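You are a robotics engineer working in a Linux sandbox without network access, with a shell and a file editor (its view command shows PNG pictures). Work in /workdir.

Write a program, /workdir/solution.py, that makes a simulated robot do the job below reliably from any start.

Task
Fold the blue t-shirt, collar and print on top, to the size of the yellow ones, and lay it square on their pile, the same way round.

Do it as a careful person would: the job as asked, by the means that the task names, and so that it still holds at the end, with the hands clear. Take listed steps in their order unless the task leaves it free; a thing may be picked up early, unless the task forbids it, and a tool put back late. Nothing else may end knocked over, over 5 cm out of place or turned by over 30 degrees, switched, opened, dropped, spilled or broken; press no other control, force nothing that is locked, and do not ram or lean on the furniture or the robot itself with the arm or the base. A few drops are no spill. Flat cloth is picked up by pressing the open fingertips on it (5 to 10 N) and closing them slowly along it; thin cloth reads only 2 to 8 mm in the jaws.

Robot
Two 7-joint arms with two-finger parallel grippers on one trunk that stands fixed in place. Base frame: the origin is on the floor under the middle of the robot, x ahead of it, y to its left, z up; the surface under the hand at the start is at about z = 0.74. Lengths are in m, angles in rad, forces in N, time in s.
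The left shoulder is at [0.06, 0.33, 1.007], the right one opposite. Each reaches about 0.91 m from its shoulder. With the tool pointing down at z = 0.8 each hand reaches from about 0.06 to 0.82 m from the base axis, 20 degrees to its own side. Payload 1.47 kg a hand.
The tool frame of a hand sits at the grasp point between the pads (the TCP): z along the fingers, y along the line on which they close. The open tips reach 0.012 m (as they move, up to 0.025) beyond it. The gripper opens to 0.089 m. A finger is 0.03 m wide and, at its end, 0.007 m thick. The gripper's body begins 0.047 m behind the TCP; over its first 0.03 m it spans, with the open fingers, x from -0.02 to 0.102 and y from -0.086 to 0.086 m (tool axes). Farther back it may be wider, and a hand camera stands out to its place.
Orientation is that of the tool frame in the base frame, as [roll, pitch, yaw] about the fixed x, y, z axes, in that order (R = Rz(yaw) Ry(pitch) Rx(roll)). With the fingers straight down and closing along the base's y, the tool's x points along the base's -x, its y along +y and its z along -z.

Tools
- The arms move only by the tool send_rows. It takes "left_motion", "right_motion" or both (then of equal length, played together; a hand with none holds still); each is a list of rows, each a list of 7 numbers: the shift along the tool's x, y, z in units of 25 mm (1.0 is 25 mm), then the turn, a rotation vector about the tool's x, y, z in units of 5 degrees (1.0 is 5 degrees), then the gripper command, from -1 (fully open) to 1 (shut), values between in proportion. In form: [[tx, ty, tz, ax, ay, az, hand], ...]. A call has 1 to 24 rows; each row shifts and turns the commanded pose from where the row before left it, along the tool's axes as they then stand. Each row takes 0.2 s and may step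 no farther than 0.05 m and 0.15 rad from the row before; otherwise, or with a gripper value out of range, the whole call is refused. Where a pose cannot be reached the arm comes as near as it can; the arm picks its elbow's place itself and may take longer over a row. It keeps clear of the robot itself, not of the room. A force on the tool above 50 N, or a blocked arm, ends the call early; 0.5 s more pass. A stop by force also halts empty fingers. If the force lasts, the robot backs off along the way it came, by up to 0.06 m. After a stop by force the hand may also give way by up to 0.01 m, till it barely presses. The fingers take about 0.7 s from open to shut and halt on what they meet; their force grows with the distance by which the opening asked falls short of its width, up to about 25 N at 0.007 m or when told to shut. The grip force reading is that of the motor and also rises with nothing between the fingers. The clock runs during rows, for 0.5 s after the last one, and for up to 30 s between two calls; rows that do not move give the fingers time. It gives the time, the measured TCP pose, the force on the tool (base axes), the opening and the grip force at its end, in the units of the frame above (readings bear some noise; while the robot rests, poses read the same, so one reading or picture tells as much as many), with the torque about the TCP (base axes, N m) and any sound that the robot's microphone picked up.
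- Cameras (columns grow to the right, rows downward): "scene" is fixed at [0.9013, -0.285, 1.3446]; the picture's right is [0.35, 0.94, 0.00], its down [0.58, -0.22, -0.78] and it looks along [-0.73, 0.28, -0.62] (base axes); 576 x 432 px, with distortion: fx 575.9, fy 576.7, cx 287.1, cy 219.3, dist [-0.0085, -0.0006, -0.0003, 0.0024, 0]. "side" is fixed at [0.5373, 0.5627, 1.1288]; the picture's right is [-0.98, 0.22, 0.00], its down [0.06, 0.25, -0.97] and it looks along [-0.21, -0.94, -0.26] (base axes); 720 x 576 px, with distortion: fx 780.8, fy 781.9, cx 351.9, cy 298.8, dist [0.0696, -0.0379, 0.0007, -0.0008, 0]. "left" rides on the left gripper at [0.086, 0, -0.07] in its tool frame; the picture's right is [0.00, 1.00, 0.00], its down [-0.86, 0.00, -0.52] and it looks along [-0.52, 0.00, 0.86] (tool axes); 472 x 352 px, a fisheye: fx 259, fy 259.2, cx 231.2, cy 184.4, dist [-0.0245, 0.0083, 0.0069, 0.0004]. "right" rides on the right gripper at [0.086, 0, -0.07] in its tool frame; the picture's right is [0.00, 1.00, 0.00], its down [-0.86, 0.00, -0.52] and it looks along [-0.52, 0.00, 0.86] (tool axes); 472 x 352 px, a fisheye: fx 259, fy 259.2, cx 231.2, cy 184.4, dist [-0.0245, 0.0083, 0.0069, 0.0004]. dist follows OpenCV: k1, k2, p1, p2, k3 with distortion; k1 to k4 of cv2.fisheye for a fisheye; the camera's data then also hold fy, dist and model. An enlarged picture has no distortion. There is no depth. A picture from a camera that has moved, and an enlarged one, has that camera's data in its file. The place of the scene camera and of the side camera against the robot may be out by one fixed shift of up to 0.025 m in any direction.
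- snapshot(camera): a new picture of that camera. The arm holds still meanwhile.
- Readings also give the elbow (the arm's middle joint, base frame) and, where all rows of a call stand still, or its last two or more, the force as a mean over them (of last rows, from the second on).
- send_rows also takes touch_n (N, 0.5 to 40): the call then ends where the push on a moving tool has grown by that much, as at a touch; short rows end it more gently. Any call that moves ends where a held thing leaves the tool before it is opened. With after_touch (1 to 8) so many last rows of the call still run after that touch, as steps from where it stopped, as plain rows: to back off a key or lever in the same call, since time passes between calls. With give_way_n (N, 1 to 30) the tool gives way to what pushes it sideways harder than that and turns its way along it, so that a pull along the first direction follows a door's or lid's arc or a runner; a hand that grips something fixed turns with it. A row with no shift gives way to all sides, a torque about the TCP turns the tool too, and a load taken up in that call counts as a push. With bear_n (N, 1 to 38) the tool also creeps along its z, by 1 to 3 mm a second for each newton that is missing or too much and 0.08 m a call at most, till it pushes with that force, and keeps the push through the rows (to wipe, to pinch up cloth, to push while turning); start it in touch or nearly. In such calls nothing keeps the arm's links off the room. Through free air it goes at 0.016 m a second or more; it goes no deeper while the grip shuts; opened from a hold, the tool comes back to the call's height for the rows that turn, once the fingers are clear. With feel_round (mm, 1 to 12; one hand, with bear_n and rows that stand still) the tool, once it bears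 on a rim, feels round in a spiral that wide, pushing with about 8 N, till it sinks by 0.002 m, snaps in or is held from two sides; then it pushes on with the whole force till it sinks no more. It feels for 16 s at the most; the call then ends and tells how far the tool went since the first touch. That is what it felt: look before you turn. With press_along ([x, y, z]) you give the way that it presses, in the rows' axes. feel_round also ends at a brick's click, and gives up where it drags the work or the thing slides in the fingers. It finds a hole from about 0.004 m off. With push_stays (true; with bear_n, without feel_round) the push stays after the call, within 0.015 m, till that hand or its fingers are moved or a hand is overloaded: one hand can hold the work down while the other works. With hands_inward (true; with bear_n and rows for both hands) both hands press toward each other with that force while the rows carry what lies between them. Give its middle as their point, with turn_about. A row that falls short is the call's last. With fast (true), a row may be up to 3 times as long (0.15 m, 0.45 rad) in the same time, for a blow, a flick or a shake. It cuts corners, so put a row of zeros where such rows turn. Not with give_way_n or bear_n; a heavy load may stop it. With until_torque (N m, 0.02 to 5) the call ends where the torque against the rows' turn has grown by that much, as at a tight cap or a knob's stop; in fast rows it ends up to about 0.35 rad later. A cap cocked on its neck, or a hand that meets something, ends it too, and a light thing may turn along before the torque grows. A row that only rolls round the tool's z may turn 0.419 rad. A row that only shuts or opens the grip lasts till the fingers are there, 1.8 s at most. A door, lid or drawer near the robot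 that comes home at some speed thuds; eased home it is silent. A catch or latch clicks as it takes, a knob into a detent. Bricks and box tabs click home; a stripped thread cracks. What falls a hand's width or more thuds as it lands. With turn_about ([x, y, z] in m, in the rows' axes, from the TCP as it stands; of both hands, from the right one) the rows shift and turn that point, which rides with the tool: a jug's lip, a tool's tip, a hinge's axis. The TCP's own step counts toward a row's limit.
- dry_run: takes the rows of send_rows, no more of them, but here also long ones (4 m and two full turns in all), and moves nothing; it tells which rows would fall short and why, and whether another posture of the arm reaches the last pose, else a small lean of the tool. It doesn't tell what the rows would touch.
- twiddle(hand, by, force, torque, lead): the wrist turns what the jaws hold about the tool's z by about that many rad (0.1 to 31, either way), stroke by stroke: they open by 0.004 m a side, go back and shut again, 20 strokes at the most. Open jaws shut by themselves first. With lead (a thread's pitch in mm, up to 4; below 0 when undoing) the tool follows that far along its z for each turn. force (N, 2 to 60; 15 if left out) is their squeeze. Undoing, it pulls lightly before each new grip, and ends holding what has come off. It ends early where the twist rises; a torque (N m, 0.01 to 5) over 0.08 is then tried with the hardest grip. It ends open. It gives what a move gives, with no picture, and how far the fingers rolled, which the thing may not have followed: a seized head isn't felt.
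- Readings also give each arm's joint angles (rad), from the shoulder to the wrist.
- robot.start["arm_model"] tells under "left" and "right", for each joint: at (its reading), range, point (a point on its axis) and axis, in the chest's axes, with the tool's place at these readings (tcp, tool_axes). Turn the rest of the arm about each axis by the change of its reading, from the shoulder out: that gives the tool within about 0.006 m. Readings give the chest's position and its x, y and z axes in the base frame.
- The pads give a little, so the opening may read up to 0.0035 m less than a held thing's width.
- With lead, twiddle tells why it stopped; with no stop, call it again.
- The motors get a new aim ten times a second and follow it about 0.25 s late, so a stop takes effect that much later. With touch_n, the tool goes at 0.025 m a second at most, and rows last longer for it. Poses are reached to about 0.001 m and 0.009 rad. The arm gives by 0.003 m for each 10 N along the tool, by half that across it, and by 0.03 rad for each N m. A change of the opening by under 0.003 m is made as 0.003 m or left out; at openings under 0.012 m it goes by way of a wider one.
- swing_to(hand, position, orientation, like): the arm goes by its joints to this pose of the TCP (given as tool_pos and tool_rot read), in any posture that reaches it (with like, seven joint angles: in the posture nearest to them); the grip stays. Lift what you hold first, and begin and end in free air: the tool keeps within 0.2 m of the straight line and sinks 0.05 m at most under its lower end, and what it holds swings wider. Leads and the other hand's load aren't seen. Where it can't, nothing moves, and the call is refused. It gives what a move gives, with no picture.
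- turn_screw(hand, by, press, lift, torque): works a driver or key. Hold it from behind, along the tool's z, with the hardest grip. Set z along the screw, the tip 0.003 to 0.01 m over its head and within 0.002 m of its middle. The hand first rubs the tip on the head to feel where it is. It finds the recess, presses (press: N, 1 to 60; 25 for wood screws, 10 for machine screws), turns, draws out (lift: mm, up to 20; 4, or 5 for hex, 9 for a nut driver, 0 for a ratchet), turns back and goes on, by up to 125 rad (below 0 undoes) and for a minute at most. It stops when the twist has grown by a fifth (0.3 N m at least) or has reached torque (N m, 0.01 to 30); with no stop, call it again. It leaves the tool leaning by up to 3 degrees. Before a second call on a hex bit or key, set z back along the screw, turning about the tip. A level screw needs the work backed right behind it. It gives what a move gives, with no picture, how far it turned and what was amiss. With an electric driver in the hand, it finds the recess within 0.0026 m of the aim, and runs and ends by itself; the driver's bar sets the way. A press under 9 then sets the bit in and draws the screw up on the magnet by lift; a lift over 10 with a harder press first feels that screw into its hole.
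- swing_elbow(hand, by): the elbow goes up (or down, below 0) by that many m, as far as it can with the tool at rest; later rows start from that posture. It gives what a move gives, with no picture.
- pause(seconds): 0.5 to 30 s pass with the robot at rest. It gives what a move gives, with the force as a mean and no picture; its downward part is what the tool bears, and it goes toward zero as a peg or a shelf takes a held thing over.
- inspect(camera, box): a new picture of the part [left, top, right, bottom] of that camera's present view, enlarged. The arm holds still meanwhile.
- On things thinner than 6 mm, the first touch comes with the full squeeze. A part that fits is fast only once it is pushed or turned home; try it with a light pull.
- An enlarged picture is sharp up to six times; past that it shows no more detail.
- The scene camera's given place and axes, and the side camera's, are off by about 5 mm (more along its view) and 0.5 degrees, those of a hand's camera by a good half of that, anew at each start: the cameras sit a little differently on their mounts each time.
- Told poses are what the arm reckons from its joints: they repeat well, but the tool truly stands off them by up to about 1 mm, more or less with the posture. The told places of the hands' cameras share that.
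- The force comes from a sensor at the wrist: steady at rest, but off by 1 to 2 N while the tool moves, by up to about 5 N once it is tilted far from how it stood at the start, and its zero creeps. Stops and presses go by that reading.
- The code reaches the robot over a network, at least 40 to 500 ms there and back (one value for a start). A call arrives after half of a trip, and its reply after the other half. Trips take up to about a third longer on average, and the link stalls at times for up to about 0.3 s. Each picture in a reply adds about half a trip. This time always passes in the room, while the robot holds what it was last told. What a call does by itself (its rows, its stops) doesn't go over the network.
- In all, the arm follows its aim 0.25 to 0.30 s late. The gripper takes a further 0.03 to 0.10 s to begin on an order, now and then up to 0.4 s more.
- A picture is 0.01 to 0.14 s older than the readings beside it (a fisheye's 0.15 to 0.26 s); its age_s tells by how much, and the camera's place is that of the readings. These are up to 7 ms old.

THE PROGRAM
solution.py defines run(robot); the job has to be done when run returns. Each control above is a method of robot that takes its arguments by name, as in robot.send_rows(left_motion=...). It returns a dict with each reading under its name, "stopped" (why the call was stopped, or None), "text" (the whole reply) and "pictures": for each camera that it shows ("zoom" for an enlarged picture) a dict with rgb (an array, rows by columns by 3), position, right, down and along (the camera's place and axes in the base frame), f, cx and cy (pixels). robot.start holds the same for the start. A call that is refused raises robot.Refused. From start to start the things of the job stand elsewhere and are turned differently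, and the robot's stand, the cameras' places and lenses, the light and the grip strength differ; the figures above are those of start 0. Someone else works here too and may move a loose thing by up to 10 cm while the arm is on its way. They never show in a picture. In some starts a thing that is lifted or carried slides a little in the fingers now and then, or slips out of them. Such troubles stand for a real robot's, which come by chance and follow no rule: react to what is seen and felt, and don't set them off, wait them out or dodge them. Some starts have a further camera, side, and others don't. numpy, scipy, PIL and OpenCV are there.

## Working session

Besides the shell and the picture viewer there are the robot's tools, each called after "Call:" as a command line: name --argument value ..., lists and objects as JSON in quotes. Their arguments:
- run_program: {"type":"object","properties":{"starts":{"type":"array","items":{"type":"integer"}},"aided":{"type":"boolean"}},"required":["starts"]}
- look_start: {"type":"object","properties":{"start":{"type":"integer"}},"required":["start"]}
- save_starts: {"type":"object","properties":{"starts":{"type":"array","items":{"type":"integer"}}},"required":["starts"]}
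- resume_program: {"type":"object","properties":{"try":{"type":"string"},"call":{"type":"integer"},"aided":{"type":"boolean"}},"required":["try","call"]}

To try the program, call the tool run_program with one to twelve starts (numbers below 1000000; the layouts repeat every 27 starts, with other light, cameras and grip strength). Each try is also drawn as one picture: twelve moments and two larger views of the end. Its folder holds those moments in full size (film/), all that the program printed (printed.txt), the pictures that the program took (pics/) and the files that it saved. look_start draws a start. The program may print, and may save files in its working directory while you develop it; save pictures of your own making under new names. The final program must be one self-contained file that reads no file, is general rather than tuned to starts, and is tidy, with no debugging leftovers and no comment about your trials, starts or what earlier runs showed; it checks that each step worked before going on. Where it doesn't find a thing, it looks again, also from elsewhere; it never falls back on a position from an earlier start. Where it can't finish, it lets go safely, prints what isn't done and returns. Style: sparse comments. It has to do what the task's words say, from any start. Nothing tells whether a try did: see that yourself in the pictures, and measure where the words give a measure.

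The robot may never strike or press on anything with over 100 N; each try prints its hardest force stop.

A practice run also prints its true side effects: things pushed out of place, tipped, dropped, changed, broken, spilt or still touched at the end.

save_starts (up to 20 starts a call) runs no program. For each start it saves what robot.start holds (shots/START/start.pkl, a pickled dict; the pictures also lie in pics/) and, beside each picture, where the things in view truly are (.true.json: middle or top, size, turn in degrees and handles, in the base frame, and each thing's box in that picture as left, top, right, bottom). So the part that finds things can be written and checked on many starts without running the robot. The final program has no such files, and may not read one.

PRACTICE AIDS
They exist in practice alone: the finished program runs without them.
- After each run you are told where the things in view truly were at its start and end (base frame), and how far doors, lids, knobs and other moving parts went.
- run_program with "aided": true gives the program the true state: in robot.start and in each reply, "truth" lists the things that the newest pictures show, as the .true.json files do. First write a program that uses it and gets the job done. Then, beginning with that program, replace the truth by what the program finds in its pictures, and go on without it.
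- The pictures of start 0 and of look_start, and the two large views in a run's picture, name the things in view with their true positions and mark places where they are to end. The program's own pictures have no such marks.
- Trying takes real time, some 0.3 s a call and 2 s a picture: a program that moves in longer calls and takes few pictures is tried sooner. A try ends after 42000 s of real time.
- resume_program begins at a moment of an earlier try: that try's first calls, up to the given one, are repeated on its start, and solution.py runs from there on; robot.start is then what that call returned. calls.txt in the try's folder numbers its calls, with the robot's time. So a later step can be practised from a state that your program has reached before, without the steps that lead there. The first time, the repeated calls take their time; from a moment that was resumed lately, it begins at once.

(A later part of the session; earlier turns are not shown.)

```bash
cd /workdir && ls; ls src; wc -l solution.py; diff old/final_047.py old/final_048.py
```

```text
big.py
build.sh
cam.py
fake.py
fake4.py
fake5.py
fin.py
final.sh
fm.py
fs.py
fs2.py
fs3.py
fs4.py
lib.py
mkvar.py
mont.py
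ms.py
old
ov.py
pics
pv.py
rc.py
runs
sd.py
shots
solution.py
src
st.py
start0
sv.py
svc.py
t1.py
t10.py
t11.py
t12.py
t13.py
t14.py
t15.py
t16.py
t17.py
t18.py
t19.py
t2.py
t20.py
t21.py
t22.py
t23.py
t24.py
t25.py
t26.py
t27.py
t28.py
t29.py
t3.py
t30.py
t31.py
t32.py
t33.py
t34.py
t35.py
t36.py
t37.py
t38.py
t39.py
t4.py
t40.py
t41.py
t42.py
t43.py
t44.py
t5.py
t6.py
t7.py
t8.py
t9.py
tr.py
v
act.py
base.py
dev.py
e1.py
e2.py
e3.py
e4.py
e5.py
e6.py
job.py
k1.py
see.py
var.py
1187 solution.py
998c998
<         for h in ('right', 'left'):
---
>         for h, v in (('right', 0.0), ('left', 0.025)):
1000c1000
<             inward_arc = arc(arms.pose(h).tip[:2], room.place([0, s * 0.025]), 0.045, 0.008)
---
>             inward_arc = arc(arms.pose(h).tip[:2], room.place([0, v]), 0.045, 0.008)
1082c1082
<         first, last = start.place([[-back, 0], [run - back, -0.007]])
---
>         first, last = start.place([[-back, 0], [run - back, -0.012]])
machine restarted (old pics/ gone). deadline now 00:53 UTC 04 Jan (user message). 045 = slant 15
old/final_046.py (corner grip for far hand, pleat check, EASE .0225) = solution.py; run 046 UNAIDED 459,460,466,467,470,474,478,479,480,485,505,506
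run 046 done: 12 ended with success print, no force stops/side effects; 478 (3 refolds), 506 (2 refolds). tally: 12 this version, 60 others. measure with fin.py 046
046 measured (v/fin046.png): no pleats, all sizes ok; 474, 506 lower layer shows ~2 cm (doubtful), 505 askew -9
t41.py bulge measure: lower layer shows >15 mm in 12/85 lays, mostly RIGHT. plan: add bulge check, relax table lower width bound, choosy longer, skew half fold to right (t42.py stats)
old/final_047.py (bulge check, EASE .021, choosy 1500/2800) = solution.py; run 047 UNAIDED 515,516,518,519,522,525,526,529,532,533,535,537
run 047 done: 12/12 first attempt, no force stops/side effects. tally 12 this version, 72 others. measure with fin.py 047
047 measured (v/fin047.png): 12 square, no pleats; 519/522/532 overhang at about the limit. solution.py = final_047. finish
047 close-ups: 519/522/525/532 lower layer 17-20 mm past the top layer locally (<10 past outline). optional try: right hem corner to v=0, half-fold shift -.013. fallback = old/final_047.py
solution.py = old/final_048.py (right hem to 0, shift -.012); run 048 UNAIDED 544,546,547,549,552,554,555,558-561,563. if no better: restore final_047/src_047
```

View /workdir/v/a.png

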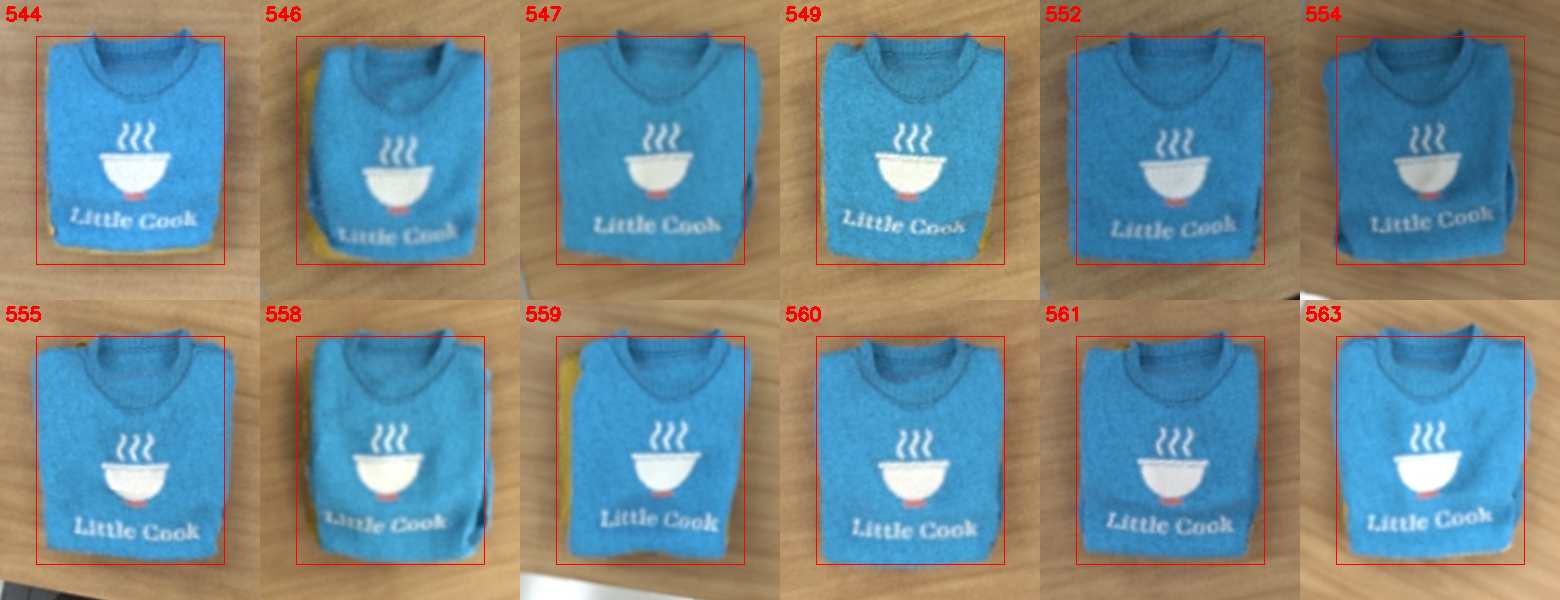

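```bash
cd /workdir && cp v/a.png v/fin048.png; ls runs/048_start555 | head; wc -l runs/048_start555/calls.txt; head -120 runs/048_start555/calls.txt | cut -c1-200
```

```text
calls.txt
film
film.png
pics
printed.txt
solution.py
380 runs/048_start555/calls.txt
1 5.4 s send_rows
2 6.2 s send_rows
3 7.2 s swing_to
4 8.3 s pause
5 8.3 s snapshot
6 13.4 s send_rows
7 14.8 s swing_to
8 16.0 s pause
9 16.0 s snapshot
10 20.5 s send_rows
11 22.6 s swing_to
12 25.9 s swing_to
13 26.9 s pause
14 27.0 s snapshot
15 29.9 s send_rows
16 31.0 s pause
17 31.0 s snapshot
18 35.4 s send_rows
19 36.5 s pause
20 36.5 s snapshot
21 41.3 s send_rows
22 43.4 s send_rows
23 43.5 s snapshot
24 43.6 s snapshot
25 44.9 s send_rows
26 48.4 s send_rows
27 51.6 s send_rows
28 56.2 s send_rows
29 60.2 s send_rows
30 63.0 s send_rows
31 67.3 s send_rows
32 69.8 s swing_to
33 70.8 s pause
34 70.9 s snapshot
35 76.9 s send_rows
36 79.1 s send_rows
37 79.2 s snapshot
38 79.3 s snapshot
39 81.5 s send_rows
40 88.5 s send_rows
41 93.0 s send_rows
42 94.8 s send_rows
43 97.4 s send_rows
44 101.8 s send_rows
45 105.9 s send_rows
46 107.9 s send_rows
47 111.9 s send_rows
48 116.0 s send_rows
49 119.6 s send_rows
50 121.8 s send_rows
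51 126.8 s send_rows
52 129.6 s send_rows
53 131.1 s swing_to
54 132.1 s pause
55 132.2 s snapshot
56 136.5 s send_rows
57 137.9 s send_rows
58 138.0 s snapshot
59 139.3 s send_rows
60 146.3 s send_rows
61 152.1 s send_rows
62 157.3 s send_rows
63 158.8 s pause
64 164.1 s send_rows
65 166.8 s send_rows
66 170.2 s send_rows
67 171.3 s pause
68 171.3 s snapshot
69 177.5 s send_rows
70 179.7 s send_rows
71 179.7 s snapshot
72 179.9 s snapshot
73 181.7 s send_rows
74 184.7 s send_rows
75 187.6 s send_rows
76 192.3 s send_rows
77 193.9 s pause
78 196.1 s send_rows
79 201.1 s send_rows
80 203.9 s send_rows
81 208.9 s send_rows
82 209.9 s pause
83 210.0 s snapshot
84 212.7 s send_rows
85 213.8 s pause
86 213.8 s snapshot
87 217.3 s send_rows
88 218.8 s send_rows
89 218.9 s snapshot
90 221.0 s send_rows
91 227.8 s send_rows
92 232.0 s send_rows
93 237.3 s send_rows
94 238.9 s pause
95 244.1 s send_rows
96 246.1 s send_rows
97 249.5 s send_rows
98 250.5 s pause
99 250.6 s snapshot
100 255.6 s send_rows
101 257.8 s send_rows
102 257.8 s snapshot
103 257.9 s snapshot
104 259.3 s send_rows
105 262.5 s send_rows
106 266.1 s send_rows
107 271.4 s send_rows
108 273.0 s pause
109 275.3 s send_rows
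110 280.4 s send_rows
111 282.5 s send_rows
112 286.6 s send_rows
113 288.1 s swing_to
114 289.1 s pause
115 289.2 s snapshot
116 291.1 s send_rows
117 292.2 s pause
118 292.2 s snapshot
119 298.0 s send_rows
120 300.4 s send_rows
```

```bash
cd /workdir && sed -n 1,420p solution.py
```

```text
"""Folds the blue t-shirt and lays it on the pile of yellow ones.

The hands' cameras find the pile and the shirt. The shirt is drawn out by its sleeves, laid on its face by
the hem, folded in from both sides and then in half, and at last hung by its fold and laid on the pile.
"""
from contextlib import suppress
from itertools import permutations

import cv2
import numpy as np
from scipy import ndimage
from scipy.spatial.transform import Rotation

HANDS = ('left', 'right')
OTHER = {'left': 'right', 'right': 'left'}
SIDE = {'left': 1, 'right': -1}
SHOULDER = {h: np.array([0.06, 0.33 * SIDE[h], 1.007]) for h in HANDS}
HOME = {h: np.array([0.3, 0.47 * SIDE[h], 1.15]) for h in HANDS}
TIP = 0.025          # shut fingertips beyond the TCP
FULL = 0.089         # widest opening
WRIST_REACH = 0.638  # shoulder to wrist, with a margin
TABLE_Z = 0.74
CELL = 0.002
MAP_LOW, MAP_SHAPE = np.array([0.1, -0.9]), (480, 900)

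# The flat shirt, measured from the middle of its collar end: toward the hem, and to one side.
LENGTH, HEM, MOTIF = 0.435, 0.316, 0.139
COLLAR = [(0.008, 0.0), (0.005, 0.025), (0.0, 0.048), (0.010, 0.062), (0.019, 0.078)]
FLANK = [(0.04, 0.127), (0.12, 0.24), (0.19, 0.2), (0.18, 0.16), (LENGTH, HEM / 2)]
HANGING = np.array([-0.005, 0.016])  # what hanging adds to its folded length and width
EASE = 0.021                         # how far a side fold eases outward after it is made
CHOOSY_UNTIL, TRY_UNTIL = 1500.0, 2800.0  # by the robot's clock


class Trouble(Exception):
    """A step did not work."""


def unit(v):
    v = np.asarray(v, float)
    return v / (np.linalg.norm(v) + 1e-12)


def heading(angle):
    return np.array([np.cos(angle), np.sin(angle)])


def angle_of(v):
    return float(np.arctan2(v[1], v[0]))


def perp(v):
    return np.array([-v[1], v[0]])


def wrap(angle, period=2 * np.pi):
    return (angle + period / 2) % period - period / 2


def at(xy, height):
    return np.array([xy[0], xy[1], TABLE_Z + height])


def dist(p, q):
    return float(np.linalg.norm(np.asarray(p) - np.asarray(q)))


# ---------------------------------------------------------------- arms

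def tool_axes(yaw, lean):
    """Fingers down and turned by yaw, then tipped so that they point toward the level vector lean (rad)."""
    tipped = Rotation.from_rotvec([lean[1], -lean[0], 0.0]) * Rotation.from_rotvec([0.0, 0.0, yaw])
    return tipped.as_matrix() @ np.diag([-1.0, 1.0, -1.0])


def azimuth(hand, p):
    return angle_of(np.asarray(p)[:2] - SHOULDER[hand][:2])


def arm_length(hand, xy):
    return np.linalg.norm(np.asarray(xy) - SHOULDER[hand][:2], axis=-1)


def no_farther(hand, xy, reach):
    return np.asarray(xy) - max(arm_length(hand, xy) - reach, 0.0) * heading(azimuth(hand, xy))


def wrist_span(hand, tip, lean):
    tilt = np.linalg.norm(lean)
    z = np.array([*(unit(lean) * np.sin(tilt)), -np.cos(tilt)])
    back = tip - 0.272 * z - SHOULDER[hand]
    along = back @ z
    return float(np.hypot(along, np.linalg.norm(back - along * z) - 0.076))


def lean_to_reach(hand, tip, lean=(0.0, 0.0), way=None):
    """That lean, with the least added along way (away from the shoulder by default) that brings tip within reach."""
    out = heading(azimuth(hand, tip))
    way = out if way is None else way * np.sign(way @ out)
    best = None
    for more in np.arange(0.0, 1.3, 0.025):
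        tried = np.asarray(lean, float) + more * way
        span = wrist_span(hand, tip, tried)
        if best is not None and span > best[0]:
            break
        best = span, tried
        if span <= WRIST_REACH:
            break
    return best[1]


def yaw_range(hand, p):
    return sorted(azimuth(hand, p) + SIDE[hand] * np.array([0.3, 5.85]))


class Pose:
    """Where the fingertips are, how the hand is turned and how wide it is open; None keeps or derives a value."""

    def __init__(self, tip=None, yaw=None, lean=None, width=None):
        self.tip, self.yaw, self.lean, self.width = tip, yaw, lean, width

    def after(self, hand, before):
        tip = before.tip if self.tip is None else np.asarray(self.tip, float)
        yaw = np.clip(before.yaw if self.yaw is None else self.yaw, *yaw_range(hand, tip))
        lean = self.lean
        if lean is None:
            lean = before.lean if self.tip is None else (0.0, 0.0)
        return Pose(tip, yaw, lean_to_reach(hand, tip, lean), before.width if self.width is None else self.width)

    def toward(self, other, t):
        return Pose(*(a + t * (b - a) for a, b in zip(vars(self).values(), vars(other).values())))

    def apart(self, other):
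        return dist(self.tip, other.tip) + 0.05 * (abs(self.yaw - other.yaw) + dist(self.lean, other.lean))

    def frame(self):
        axes = tool_axes(self.yaw, self.lean)
        return self.tip - TIP * axes[:, 2], axes


def row_between(a, b):
    (p, r), (q, s) = a.frame(), b.frame()
    turn = Rotation.from_matrix(r.T @ s).as_rotvec()
    grip = np.clip(1 - 2 * b.width / FULL, -1, 1)
    return [float(v) for v in (*(r.T @ (q - p) / 0.025), *(turn / np.radians(5)), grip)]


def body_of(hand, pose):
    """Balls (centres, radii) that cover the hand and its arm."""
    _, axes = pose.frame()
    y = pose.width / 2
    pairs = [(y, -0.012, 0.014), (y + 0.008, -0.04, 0.022), (y + 0.018, -0.075, 0.026),
             (0.02, -0.115, 0.042), (0.05, -0.19, 0.02)]
    balls = np.array([(0, s * b[0], *b[1:]) for b in pairs for s in (-1, 1)]
                     + [(0.086, 0, -0.098, 0.028), (0.05, 0, -0.125, 0.02), (-0.04, 0, -0.14, 0.028),
                        (0, 0, -0.165, 0.055), (0, 0, -0.22, 0.06), (0, 0, -0.272, 0.06)])
    centres = pose.tip + balls[:, :3] @ axes.T
    shoulder, z = SHOULDER[hand], axes[:, 2]
    back = shoulder - centres[-1]
    wrist = centres[-1] + 0.076 * unit(back - (back @ z) * z)
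    span, way = min(dist(wrist, shoulder), 0.648), unit(wrist - shoulder)
    along = (span ** 2 + 0.298 ** 2 - 0.351 ** 2) / (2 * span)
    elbow = shoulder + along * way + np.sqrt(max(0.298 ** 2 - along ** 2, 0)) * unit([0, 0, 1] - way[2] * way)
    return np.vstack([centres, np.linspace(wrist, elbow, 5)]), np.r_[balls[:, 3], np.linspace(0.065, 0.11, 5)]


def gap_between(poses):
    (a, ra), (b, rb) = (body_of(h, poses[h]) for h in HANDS)
    return float((np.linalg.norm(a[:, None] - b, axis=-1) - ra[:, None] - rb).min())


def plan(now, ways, step=0.048, turn=0.14):
    """The poses of both hands, row by row, through their equally long ways, and the row that ends each leg."""
    path, ends = [now], []
    for goals in zip(*ways.values()):
        last = path[-1]
        goals = {h: g.after(h, last[h]) for h, g in zip(ways, goals)}
        count = 1
        for h, g in goals.items():
            tipping, turning = dist(g.lean, last[h].lean), abs(g.yaw - last[h].yaw)
            count = max(count, (dist(g.tip, last[h].tip) + TIP * tipping) / step,
                        (np.hypot(turning, tipping) + 0.3 * min(turning, tipping)) / turn)
        count = int(np.ceil(count))
        path += [{h: p.toward(goals.get(h, p), k / count) for h, p in last.items()} for k in range(1, count + 1)]
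        ends.append(len(path) - 1)
    return path, ends


def keeps_clear(path, margin=0.0):
    return min(map(gap_between, path[1:])) > min(margin, gap_between(path[0]) - 0.003)


def can_take(hand, pose):
    centres, radii = body_of(hand, pose)
    over_table = (centres[4:, 2] - radii[4:]).min() > TABLE_Z + 0.005
    return over_table and wrist_span(hand, pose.tip, pose.lean) < WRIST_REACH + 0.005


def feasible(ways, margin=0.01):
    """Whether the hands can go on along these ways from their first poses."""
    parked = {h: Pose(HOME[h] + [0, 0.25 * SIDE[h], 0], SIDE[h] * np.pi, np.zeros(2), 0.0) for h in HANDS}
    path = plan(parked, {h: way[:1] for h, way in ways.items()})[0][-1:]
    path = plan(path[0], ways)[0]
    return all(gap_between(poses) > margin and all(can_take(h, poses[h]) for h in ways) for poses in path)


class Arms:
    def __init__(self, robot):
        self.robot = robot
        self.last = robot.start
        self.asked = {h: self.opening(h) if self.opening(h) > 0.025 else 0.0 for h in HANDS}

    def call(self, name, **args):
        try:
            reply = getattr(self.robot, name)(**args)
        except self.robot.Refused as refusal:
            raise Trouble(f'{name} was refused: {refusal}')
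        if 'left_tool_pos' in reply:
            self.last = reply
        return reply

    def clock(self):
        return self.last['clock']

    def opening(self, hand):
        return self.last[hand + '_width']

    def holds(self, hand):
        return self.asked[hand] < 0.001 and self.opening(hand) > 0.0005

    def pose(self, hand):
        axes = Rotation.from_euler('xyz', self.last[hand + '_tool_rot']).as_matrix()
        z = axes[:, 2]
        tip = np.array(self.last[hand + '_tool_pos']) + TIP * z
        lean = unit(z[:2]) * np.arccos(np.clip(-z[2], -1, 1))
        rest = Rotation.from_rotvec([-lean[1], lean[0], 0.0]).as_matrix() @ axes
        near = azimuth(hand, tip) + SIDE[hand] * (np.pi + self.last[hand + '_joint angles'][6])
        return Pose(tip, near + wrap(angle_of(-rest[:, 0]) - near), lean, self.asked[hand])

    def poses(self):
        return {h: self.pose(h) for h in HANDS}

    def send(self, rows, **options):
        reply = self.call('send_rows', **{h + '_motion': r for h, r in rows.items()}, **options)
        for h, r in rows.items():
            self.asked[h] = (1 - r[-1][6]) * FULL / 2
        return reply.get('stopped')

    def jaws(self, hands, widths, **options):
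        return self.send({h: [[0.0] * 6 + [float(1 - 2 * w / FULL)] for w in widths] for h in hands}, **options)

    def move(self, ways, step=0.048, turn=0.14, **options):
        """ways: for each hand an equally long list of poses. Where a row falls short, it goes on from there."""
        for _ in range(4):
            path, ends = plan(self.poses(), ways, step, turn)
            if not keeps_clear(path):
                raise Trouble('the arms would meet')
            for first in range(0, len(path) - 1, 24):
                part = path[first:first + 25]
                stopped = self.send({h: [row_between(a[h], b[h]) for a, b in zip(part, part[1:])] for h in ways}, **options)
                if stopped and 'touch_n' in options and 'left the tool' not in stopped:
                    return
                if stopped:
                    raise Trouble(stopped)
                now = self.poses()
                misses = [max(now[h].apart(poses[h]) for h in ways) for poses in part]
                if misses[-1] > 0.02:
                    break
            else:
                return
            passed = min(np.searchsorted(ends, first + np.argmin(misses) + 1, 'right'), len(ends) - 1)
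            ways = {h: [path[k][h] for k in ends[passed:]] for h in ways}
        raise Trouble('a hand did not get to its place')

    def swing(self, hand, pose):
        """Goes to the pose by the joints, with the elbow over the arm, where they have most room."""
        out, (position, axes) = azimuth(hand, pose.tip), pose.frame()
        like = [-SIDE[hand] * out, 0.0, 0.0, 1.7, 0.0, 1.6, SIDE[hand] * (pose.yaw - out) - np.pi]
        self.call('swing_to', hand=hand, position=position.tolist(), like=[float(q) for q in like],
                  orientation=Rotation.from_matrix(axes).as_euler('xyz').tolist())

    def straighten(self, hand):
        pose = self.pose(hand)
        if abs(self.last[hand + '_joint angles'][0] + SIDE[hand] * azimuth(hand, pose.tip)) > 0.5:
            self.swing(hand, pose)


# ---------------------------------------------------------------- pictures

def project(cam, points):
    """Pixels of a hand camera's fisheye picture, and which of the points it can show."""
    d = np.asarray(points, float) - cam['position']
    x, y, z = (d @ np.asarray(cam[k]) for k in ('right', 'down', 'along'))
    r = np.hypot(x, y) + 1e-12
    t = np.minimum(np.arctan2(r, z), 1.3)
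    scale = t * np.polyval([*cam['dist'][3::-1], 1.0], t * t) / r
    uv = np.stack([cam['cx'] + cam['f'] * x * scale, cam['cy'] + cam['fy'] * y * scale], -1)
    return uv.astype(np.float32), ((uv >= 1) & (uv < np.array(cam['rgb'].shape[1::-1]) - 2)).all(-1)


def hand_cover(cam, pose):
    """Pixels of a hand camera's picture that its own fingers and palm may hide."""
    position, axes = pose.frame()
    y = pose.width / 2
    cover = np.zeros(cam['rgb'].shape[:2], np.uint8)
    boxes = [((-0.03, 0.03), (-0.09, 0.09), (-0.069, -0.055))]
    for s in (-1, 1):
        boxes.append(((-0.02, 0.02), (s * (y - 0.004), s * (y + 0.018)), (-0.04, 0.030 - 0.15 * pose.width)))
        boxes.append(((-0.02, 0.02), (s * (y - 0.004), s * (y + 0.045)), (-0.06, -0.012)))
    for box in boxes:
        corners = np.stack(np.meshgrid(*box), -1).reshape(-1, 3) @ axes.T + position
        cv2.fillConvexPoly(cover, cv2.convexHull(project(cam, corners)[0].astype(np.int32)), 255)
    return cover


def places(mask):
    return MAP_LOW + CELL * np.argwhere(mask)


def sample(image, xy, order=1):
    index = np.moveaxis((np.asarray(xy) - MAP_LOW) / CELL, -1, 0)
    return ndimage.map_coordinates(np.asarray(image, np.float32), index, order=order, mode='nearest')


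def depth_in(mask):
    """How far each cell lies inside the mask's outline; below zero outside."""
    inner, outer = (cv2.distanceTransform(m.astype(np.uint8), cv2.DIST_L2, 5) for m in (mask, ~mask))
    return CELL * np.where(mask, inner - 0.5, 0.5 - outer).clip(-500, 500)


def biggest(mask):
    labels, count = ndimage.label(ndimage.binary_opening(mask))
    if not count:
        return labels > 0
    return ndimage.binary_fill_holes(labels == 1 + np.argmax(np.bincount(labels.ravel())[1:]))


def area(mask):
    return mask.sum() * CELL ** 2


def polygon(corners):
    index = np.round((corners - MAP_LOW)[:, ::-1] / CELL).astype(np.int32)
    return cv2.fillPoly(np.zeros(MAP_SHAPE, np.uint8), [index], 1) > 0


def hull_of(mask):
    hull = np.zeros(mask.shape, np.uint8)
    if mask.any():
        cv2.fillConvexPoly(hull, cv2.convexHull(cv2.findNonZero(mask.astype(np.uint8))), 1)
    return hull > 0


class Sight:
    """A hand camera's picture, laid out as a map of the level plane at some height over the table."""

    def __init__(self, cam, pose, height):
        self.cam, self.pose, self.height = cam, pose, height
        cells = MAP_LOW + CELL * np.moveaxis(np.indices(MAP_SHAPE), 0, -1)
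        uv, inside = project(cam, np.dstack([cells, np.full(MAP_SHAPE, TABLE_Z + height)]))
        self.seen = inside & (cv2.remap(hand_cover(cam, pose), uv, None, cv2.INTER_NEAREST) == 0)
        self.rgb = cv2.remap(cam['rgb'], uv, None, cv2.INTER_LINEAR).astype(np.float32)

    def on_level(self, height):
        return Sight(self.cam, self.pose, height)

    def shares(self, blur=1):
        rgb = cv2.blur(self.rgb, (blur, blur))
        return np.moveaxis(rgb / (rgb.sum(-1, keepdims=True) + 12), -1, 0)

    def blue(self):
        r, g, b = self.shares()
        return (b - r > 0.12) & (g > r) & self.seen

    def yellow(self):
        r, g, b = self.shares(2)
        warm = (r - b > 0.075) & (g > b) & self.seen
        strength = (g - b) / (g + 1e-3)
        return warm & (strength > np.percentile(strength[warm], 35) + 0.17) if warm.any() else warm

    def table(self):
        r, g, b = self.shares(5)
        warm = (r - b > 0.075) & (g > b) & self.seen
        if warm.any():
            warm &= r - b > 0.6 * np.median((r - b)[warm])
        return biggest(ndimage.binary_opening(warm | self.blue(), iterations=4))

    def print_on(self, mask):
        """The white print on that piece of cloth."""
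        inner = ndimage.binary_erosion(mask, iterations=3)
        if not inner.any():
            return inner
        colour = 1 - self.rgb.min(-1) / (self.rgb.max(-1) + 1)
        bright = self.rgb.sum(-1) > np.median(self.rgb[inner].sum(-1))
        return inner & bright & (colour < 0.6 * np.median(colour[inner]))

    def shows_whole(self, mask):
        return mask.any() and not (ndimage.binary_dilation(mask, iterations=3) & ~self.seen).any()


# ---------------------------------------------------------------- shapes

class Frame:
    """A place on the table with a direction u; v points to its left."""

    def __init__(self, origin, angle):
        self.origin, self.angle = np.asarray(origin, float), float(angle)
        self.u = heading(angle)
        self.v = perp(self.u)

    def place(self, points):
        return self.origin + np.asarray(points) @ [self.u, self.v]

    def local(self, points):
        return (np.asarray(points) - self.origin) @ np.transpose([self.u, self.v])


def line_through(corners, step=0.004):
    return np.vstack([np.linspace(p, q, max(2, int(dist(p, q) / step))) for p, q in zip(corners, corners[1:])])
```

```bash
cd /workdir && sed -n 420,800p solution.py
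```

```text
def both_sides(half):
    return [(u, -v) for u, v in half[::-1]] + list(half)


def extreme(points, way, band=0.005):
    reach = points @ way
    middle = points[reach > reach.max() - band].mean(0)
    return middle + (reach.max() - middle @ way) * way


def fit_outline(depth, outline, guess, shift, turn, weight=None):
    """The frame near guess that lays the outline best on the edge of a mask, and the mean miss."""
    best, (u, v) = np.array([*guess.origin, guess.angle]), outline.T
    for scale in (1, 0.3, 0.1, 0.03):
        steps = np.linspace(-scale, scale, 11)
        tried = best + np.stack(np.meshgrid(steps * shift, steps * shift, steps[::2] * turn), -1).reshape(-1, 3)
        c, s = np.cos(tried[:, 2:]), np.sin(tried[:, 2:])
        points = tried[:, None, :2] + np.dstack([c * u - s * v, s * u + c * v])
        miss = np.minimum(np.abs(sample(depth, points)), 0.006 + 0.3 * scale * shift)
        counts = np.ones(miss.shape) if weight is None else sample(weight, points, 0)
        cost = ((miss * counts).sum(1) + 0.05) / (counts.sum(1) + 5)
        best = tried[np.argmin(cost)]
    return Frame(best[:2], best[2]), float(cost.min())


class Parcel(Frame):
    """A folded shirt: its middle, with u toward the collar, its size, and how well it fills that rectangle."""

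    def __init__(self, sight, mask):
        white = sight.print_on(mask)
        points, self.print, self.motif = places(mask), places(white), places(biggest(white))
        middle, _, angle = cv2.minAreaRect(points.astype(np.float32))
        upward = np.array(middle) - self.print.mean(0) if len(self.print) else heading(0.0)
        angle = angle_of(upward) + wrap(np.radians(angle) - angle_of(upward), np.pi / 2)
        super().__init__(middle, angle)
        self.points = points
        self.size = np.ptp(self.local(points), axis=0) + CELL
        self.fill = len(points) * CELL ** 2 / self.size.prod()
        self.face_up = len(self.print) * CELL ** 2 > 0.001
        self.motif_width = np.ptp(self.local(self.motif)[:, 1]) if len(self.motif) else 0.0

    def corners(self):
        return self.place(self.size / 2 * [[1, 1], [1, -1], [-1, -1], [-1, 1]])

    def collar_end(self):
        """How far the collar reaches from the middle once it lies uncurled."""
        uncurled = self.local(self.motif.mean(0))[0] + MOTIF if len(self.motif) else 0.0
        return np.clip(uncurled, self.size[0] / 2, self.size[0] / 2 + 0.015)

    def off_middle(self):
        return abs(self.local(self.print.mean(0))[1])

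    def is_like(self, size, slack, fill):
        return self.face_up and self.fill >= fill and np.abs(self.size - size).max() < slack and self.off_middle() < slack

    def sticking_out(self):
        """How far any part reaches beyond the edge that it lies on."""
        local, reach = self.local(self.points).T, []
        for along, across in (local, local[::-1]):
            bands = [along[np.abs(across - t) < 0.003] for t in np.linspace(-0.35, 0.35, 15) * np.ptp(across)]
            reach += [(s * along).max() - np.median([(s * band).max() for band in bands]) for s in (-1, 1)]
        return max(reach)

    def bulge(self):
        """How far a side reaches beyond the line from the fold to the shoulder, as where the lower half shows."""
        (u, v), ends = self.local(self.points).T, np.array([-0.38, 0.33]) * self.size[0]
        return max((out - np.interp(u, ends, [out[np.abs(u - t) < 0.004].max() for t in ends])).max() for out in (-v, v))

    def lies_on(self, other, slack):
        local = other.local(self.points)
        edges = np.array([local.max(0), -local.min(0)]) + CELL / 2 - other.size / 2
        return np.abs(edges).max() < slack and abs(wrap(self.angle - other.angle)) < 0.15

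    def follow(self, sight, mask):
        """Moves this parcel to where a partly hidden view shows it; tells whether it lay elsewhere."""
        known = ndimage.binary_erosion(sight.seen & ~sight.blue(), iterations=7)
        outline = line_through([*self.local(self.corners()), self.size / 2], 0.008) * 0.98
        depth = depth_in(hull_of(mask))
        near, wide = (fit_outline(depth, outline, self, *search, known) for search in ((0.01, 0.05), (0.11, 0.3)))
        if wide[1] > min(0.7 * near[1], 0.0045) or dist(wide[0].origin, self.origin) < 0.015:
            return False
        Frame.__init__(self, wide[0].origin, self.angle + wrap(wide[0].angle - self.angle))
        return True


def corners_of(mask, rounding):
    return cv2.approxPolyDP(cv2.convexHull(places(mask).astype(np.float32)), rounding, True)[:, 0].astype(float)


def farthest_apart(points):
    gaps = np.linalg.norm(points[:, None] - points, axis=-1)
    return points[list(np.unravel_index(gaps.argmax(), gaps.shape))]


def pairs_of_ends(mask, room, lays):
    """Pairs to lay the shirt out by, best first. If it hung by its farthest ends, one gives way to the lowest corner."""
    corners = corners_of(mask, 0.0005)
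    ends = farthest_apart(corners)
    sides = corners[[corners[:, 1].argmin(), corners[:, 1].argmax()]]
    pairs = [sides, ends] if area(mask) > 0.09 else [ends, sides]
    if lays and np.abs(room.local(ends)[:, 0]).max() < 0.06:
        lowest_corner = extreme(corners, -room.u, 0.001)
        ends = sorted(ends, key=lambda p: dist(p, lowest_corner), reverse=lays % 4 != 3)
        pairs = [(lowest_corner, end) for end in ends]
    return [sorted(pair, key=lambda p: -p[1]) for pair in pairs]


def inward(mask, point):
    points = places(mask)
    return unit(points[np.linalg.norm(points - point, axis=1) < 0.04].mean(0) - point)


def lies_backward(sight, mask):
    """Whether the shirt lies open, face up, with its collar toward the robot."""
    white = sight.print_on(mask)
    return area(mask) > 0.09 and area(white) > 0.001 and places(white)[:, 0].mean() < places(mask)[:, 0].mean() - 0.02


def find_collar(mask, axis):
    """The frame of a spread or side-folded shirt: the middle of its collar end, with u toward the hem."""
    points = places(mask)
    top = Frame(extreme(points, -heading(axis), 0.02), axis)
    top, miss = fit_outline(depth_in(mask), line_through(both_sides(COLLAR), 0.002), top, 0.03, 0.25)
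    for _ in range(2):
        shirt = Frame(top.origin, axis)
        u, v = shirt.local(points).T
        low, high = np.percentile(v[u > u.max() - 0.05], [0.5, 99.5])
        middle = (low + high) / 2
        if 0.66 * HEM < high - low < 0.88 * HEM:  # just one corner is turned in
            middle = high - HEM / 2 if middle > 0 else low + HEM / 2
        axis += np.arctan2(middle, u.max() - 0.025)
    return Frame(top.origin, axis), miss


def find_hem(mask):
    """The frame in the middle of a hem that faces the robot, with u toward the collar; or None."""
    depth, corners, found = depth_in(mask), corners_of(mask, 0.008), []
    for p, q in permutations(corners, 2):
        hem, excess = Frame((p + q) / 2, angle_of(p - q) - np.pi / 2), dist(p, q) - HEM
        edge = sample(depth, line_through([p, q]))
        flanks = sample(depth, hem.place(both_sides([(0.06, HEM / 2), (0.12, HEM / 2)])))
        if -0.05 < excess < 0.025 and hem.u[0] > 0.55 and edge.min() > -0.02 and edge.max() < 0.022:
            if np.abs(flanks).max() < 0.035 or hem.u[0] < 0.82:  # it slants where the shirt hung by one of its corners
                found.append((abs(excess), hem))
    return min(found, key=lambda f: f[0])[1] if found and area(mask) > 0.07 else None


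def near_edge(local, v):
    """Where the cloth begins on the line at v."""
    return local[np.argsort(np.abs(local[:, 1] - v))[:400], 0].min()


def next_flap(local, line):
    """Where to take hold of the next part of a shirt that lies beyond a fold line; hem corners come first."""
    hem = local[:, 0].max()
    for low, high in ((hem - 0.045, hem - 0.015), (0.0, 0.25)):
        for side in (-1, 1):
            point = extreme(local[(local[:, 0] > low) & (local[:, 0] < high)], np.array([0.0, side]))
            if side * point[1] > line + 0.05:
                return point
    return None


def landing(flap, local, line):
    """Where to lay a flap down. An open sleeve goes toward the collar, a tucked one nearly straight across."""
    u, out, side = flap[0], abs(flap[1]), np.sign(flap[1])
    drawn_out = HEM / 2
    if u < 0.25 and out > 0.2:
        u = np.clip(0.106 + side * 0.006, u - 0.05, u)
        drawn_out = np.interp(out, [0.2, 0.205, 0.235], [0.201, 0.209, 0.219])
    elif u < 0.25 and out > 0.16:  # the blunter a tucked sleeve, the sooner it pulls the side along
        flank = np.mean([-near_edge(local[:, ::-1] * [-side, 1], t) for t in (0.03, 0.07, 0.12, 0.17, 0.22)])
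        u, drawn_out = u - 0.01, np.clip(0.12 + 1.5 * (out - flank), out - 0.035, out + 0.01)
    return u, side * (2 * line - drawn_out)


def height_of_print(views):
    """How high the print on a pile lies, from two sights of it with their masks."""
    spots, drifts = [], []
    for sight, mask in views:
        blot, eye = biggest(sight.print_on(mask)), np.asarray(sight.cam['position'])
        if not blot.any():
            raise Trouble('the print on the pile was not found')
        spots.append(places(blot).mean(0))
        drifts.append((eye[:2] - spots[-1]) / (eye[2] - TABLE_Z - sight.height))
    closing = drifts[1] - drifts[0]
    return views[0][0].height + float((spots[0] - spots[1]) @ closing / (closing @ closing))


def has_moved(mask, sight, xy):
    """Whether the cloth round xy no longer lies as in the mask."""
    spots = xy + np.stack(np.meshgrid(*[np.arange(-0.03, 0.031, 0.003)] * 2), -1).reshape(-1, 2)
    spots = spots[sample(sight.seen, spots, 0) > 0]
    was, now = sample(mask, spots, 0) > 0, sample(sight.blue(), spots, 0) > 0
    return (was & ~now).sum() > 0.7 * was.sum() + 5 or (now & ~was).sum() > 0.8 * (~was).sum() + 5


# ---------------------------------------------------------------- handling cloth

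def yaw_for(hand, xy, closing, camera_side):
    """The yaw that closes the jaws along that direction, with the camera as near to that side as the wrist allows."""
    low, high = yaw_range(hand, xy)
    yaws = [angle_of(closing) + (k + 0.5) * np.pi for k in range(-4, 4)]
    return max((y for y in yaws if low + 0.15 < y < high - 0.15), key=lambda y: -heading(y) @ camera_side)


def nearer_hand(*points):
    return min(HANDS, key=lambda h: arm_length(h, points).max())


def travel(arms, goals):
    """Brings the empty hands to poses in free air, and a hand without a goal out of the way."""
    now, ends = arms.poses(), {}
    for h in HANDS:
        aside = SIDE[h] * goals[OTHER[h]].tip[1] + 0.55 if OTHER[h] in goals else 0.0
        ends[h] = goals.get(h, Pose([HOME[h][0], SIDE[h] * np.clip(aside, 0.47, 0.72), HOME[h][2]]))
    close = dist(now['left'].tip, now['right'].tip) < 0.35
    up = {h: Pose([*no_farther(h, p.tip[:2] + [0, 0.06 * SIDE[h] * close], 0.78), max(p.tip[2], TABLE_Z + 0.16)])
          for h, p in now.items()}
    ways = {h: [up[h], ends[h]] for h in HANDS}
    if not keeps_clear(plan(now, ways)[0], 0.03):
        ways = {h: [up[h], Pose(HOME[h] + [0, 0.15 * SIDE[h], 0]), Pose(None, ends[h].yaw), ends[h]] for h in HANDS}
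    arms.move(ways)


def lowest(pose):
    """How far the lowest corner of the fingers lies under the point between their tips."""
    axes = tool_axes(pose.yaw, pose.lean)
    return abs(axes[2, 0]) * 0.015 + abs(axes[2, 1]) * (pose.width / 2 + 0.006)


def level_grip(hand, grip):
    """The grip with the lean that it needs for reach, if possible such that both fingertips still touch."""
    sideways = heading(grip.yaw)
    way = sideways if abs(sideways @ heading(azimuth(hand, grip.tip))) > 0.8 else None
    lean = lean_to_reach(hand, at(grip.tip, 0.02), (0, 0) if grip.lean is None else grip.lean, way)
    return Pose(at(grip.tip, 0.02), grip.yaw, lean, grip.width)


def hovering(poses, floor):
    apart = 0.1 * (len(poses) - 1)
    return {h: Pose(at(p.tip[:2] + [0, apart * SIDE[h]], floor + 0.18), p.yaw, p.lean, p.width) for h, p in poses.items()}


def within_reach(grips):
    poses = {h: level_grip(h, g) for h, g in grips.items()}
    above = hovering(poses, 0.0)
    ways = {h: [above[h], Pose(at(p.tip, 0.08), None, p.lean), p] for h, p in poses.items()}
    return all(np.linalg.norm(p.lean) < 0.5 for p in poses.values()) and feasible(ways, 0.005)


def end_grips(mask, ends, inset, heaped):
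    """Grips on two ends, left one first, with the hands tipped apart where they are close."""
    line, grips = unit(ends[0] - ends[1]), {}
    for h, p in zip(HANDS, ends):
        tip = p + inset * (-SIDE[h] * line if heaped else inward(mask, p))
        grips[h] = Pose(tip, yaw_for(h, p, perp(line), SIDE[h] * line), np.zeros(2), 0.04)
    while gap_between({h: level_grip(h, g) for h, g in grips.items()}) < 0.012 and np.linalg.norm(grips['left'].lean) < 0.4:
        for h, g in grips.items():
            g.lean = g.lean - 0.05 * SIDE[h] * line
    return grips


def hem_grips(mask, hem, inset):
    points, grips = places(mask), {}
    points = points[hem.local(points)[:, 0] < 0.1]
    for h in HANDS:
        out = unit(SIDE[h] * np.sign(hem.v[1]) * hem.v - hem.u)
        yaw = SIDE[h] * 1.3 + wrap(angle_of(perp(out)) - SIDE[h] * 1.3, np.pi)
        grips[h] = Pose(extreme(points, out) - inset * out, yaw, None, 0.034)
    return grips


def check_hold(arms, hands):
    if not all(map(arms.holds, hands)):
        raise Trouble('the shirt slipped out of the fingers')


def stretch(arms, widest, force):
    """Draws the hands apart until the cloth is taut; gives their distance with it just so."""
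    tips = {h: arms.pose(h).tip for h in HANDS}
    middle, line = (tips['left'] + tips['right']) / 2, unit(tips['left'] - tips['right'])
    arms.move({h: [Pose(middle + SIDE[h] * line * widest / 2)] for h in HANDS}, step=0.008, touch_n=force)
    check_hold(arms, HANDS)
    return dist(arms.pose('left').tip, arms.pose('right').tip) - 0.006


def release(arms, hands, width=0.035, sweep=(0.0, 0.0)):
    """Opens the jaws, brushes on along sweep so that the pinched end falls flat, and rises."""
    sweep, ways = np.array([*sweep, 0.0]), {}
    steps = ((0, 0.002, 0.6 * width), (0, 0.004, width), (0.5, 0.005, width), (1, 0.008, width), (1.5, 0.12, width))
    for h in hands:
        p = arms.pose(h)
        ways[h] = [Pose(p.tip + k * sweep + [0, 0, z], None, p.lean, w) for k, z, w in steps]
    arms.move(ways)


def shake(arms, hands, way):
    here = arms.poses()
    there = {h: Pose(p.tip + [*way, 0.0], p.yaw, p.lean, p.width) for h, p in here.items()}
    path = [here, there, there, here] * 4 + [here]
    arms.send({h: [row_between(a[h], b[h]) for a, b in zip(path, path[1:])] for h in hands}, fast=True)
    arms.call('pause', seconds=1.0)
    check_hold(arms, hands)


def arc(start, end, rise, last, count=6):
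    """Points (level place, height) of a half ellipse that turns a flap over."""
    turns = np.arange(1, count + 1) / count * np.pi
    return [(start + (end - start) * (1 - np.cos(t)) / 2, 0.004 + rise * np.sin(t) + last * t / np.pi) for t in turns]


def level_pair(frame, stations, yaws=None):
    """Ways for both hands through stations (along the frame, height, distance between the hands)."""
    return {h: [Pose(at(frame.place([u, SIDE[h] * span / 2]), z), yaws and yaws[h]) for u, z, span in stations]
            for h in HANDS}


def carried(grips, start, stations):
    """Ways that keep the grips fixed in a frame that goes from start through stations (place, height, angle)."""
    ways = {h: [] for h in grips}
    for xy, z, angle, toe in stations:
        frame, turn = Frame(xy, angle), Frame((0, 0), angle - start.angle)
        for h, g in grips.items():
            lean = turn.place(g.lean) - toe * SIDE[h] * frame.v * (len(grips) - 1)
            ways[h].append(Pose(at(frame.place(start.local(g.tip)), z), g.yaw + turn.angle, lean, 0.0))
    return ways


def drawn_in(ways, most=0.03):
    """The ways with a hand drawn in by no more than most where it is out of reach; the other keeps its distance."""
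    for poses in zip(*ways.values()):
        line = unit(poses[0].tip - poses[-1].tip)
        for h, p in zip(ways, poses):
            short = wrist_span(h, p.tip, lean_to_reach(h, p.tip, p.lean)) - WRIST_REACH
            shift = np.clip(short, 0, most) * np.array([*heading(azimuth(h, p.tip)), 0.0])
            for q in poses:
                q.tip = q.tip - (shift if q is p else (shift @ line) * line)
    return ways


# ---------------------------------------------------------------- the job

class Job:
    def __init__(self, robot):
        self.arms = Arms(robot)
        self.table = np.zeros(MAP_SHAPE, bool)
        self.pile = self.pile_height = self.room = None
        self.where, self.heaped = {}, True

    # -- looking

    def picture(self, hand, height):
        cam = self.arms.call('snapshot', camera=hand)['pictures'][hand]
        return Sight(cam, self.arms.pose(hand), height)

    def look(self, xy, height=0.004, hand=None, lean=0.3):
        hand = hand or nearer_hand(xy)
        tip = [np.clip(xy[0], 0.35, 0.75) - 0.05, np.clip(xy[1], -0.65, 0.65), 1.16]
        travel(self.arms, {hand: Pose(tip, np.pi * SIDE[hand], (lean, 0), FULL)})
        for h in HANDS:
            self.arms.straighten(h)
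        self.arms.call('pause', seconds=0.5)
        return self.picture(hand, height)

    def find(self, colour, height=0.004, hand=None):
        """A sight from right above the blue shirt or the yellow pile, and its mask."""
        spots = [self.where.get(colour), (0.55, 0.0), (0.55, -0.45), (0.55, 0.45), (0.35, 0.0), (0.75, 0.0)]
        for spot in spots:
            for _ in range(3 * (spot is not None)):
                sight = self.look(spot, height, hand)
                mask = biggest(getattr(sight, colour)() & self.table)
                if area(mask) < 0.01:
                    break
                points = places(mask)
                self.where[colour] = middle = (points.min(0) + points.max(0)) / 2
                if sight.shows_whole(mask) and dist(middle, spot) < 0.06:
                    return sight, mask
                spot = middle
```

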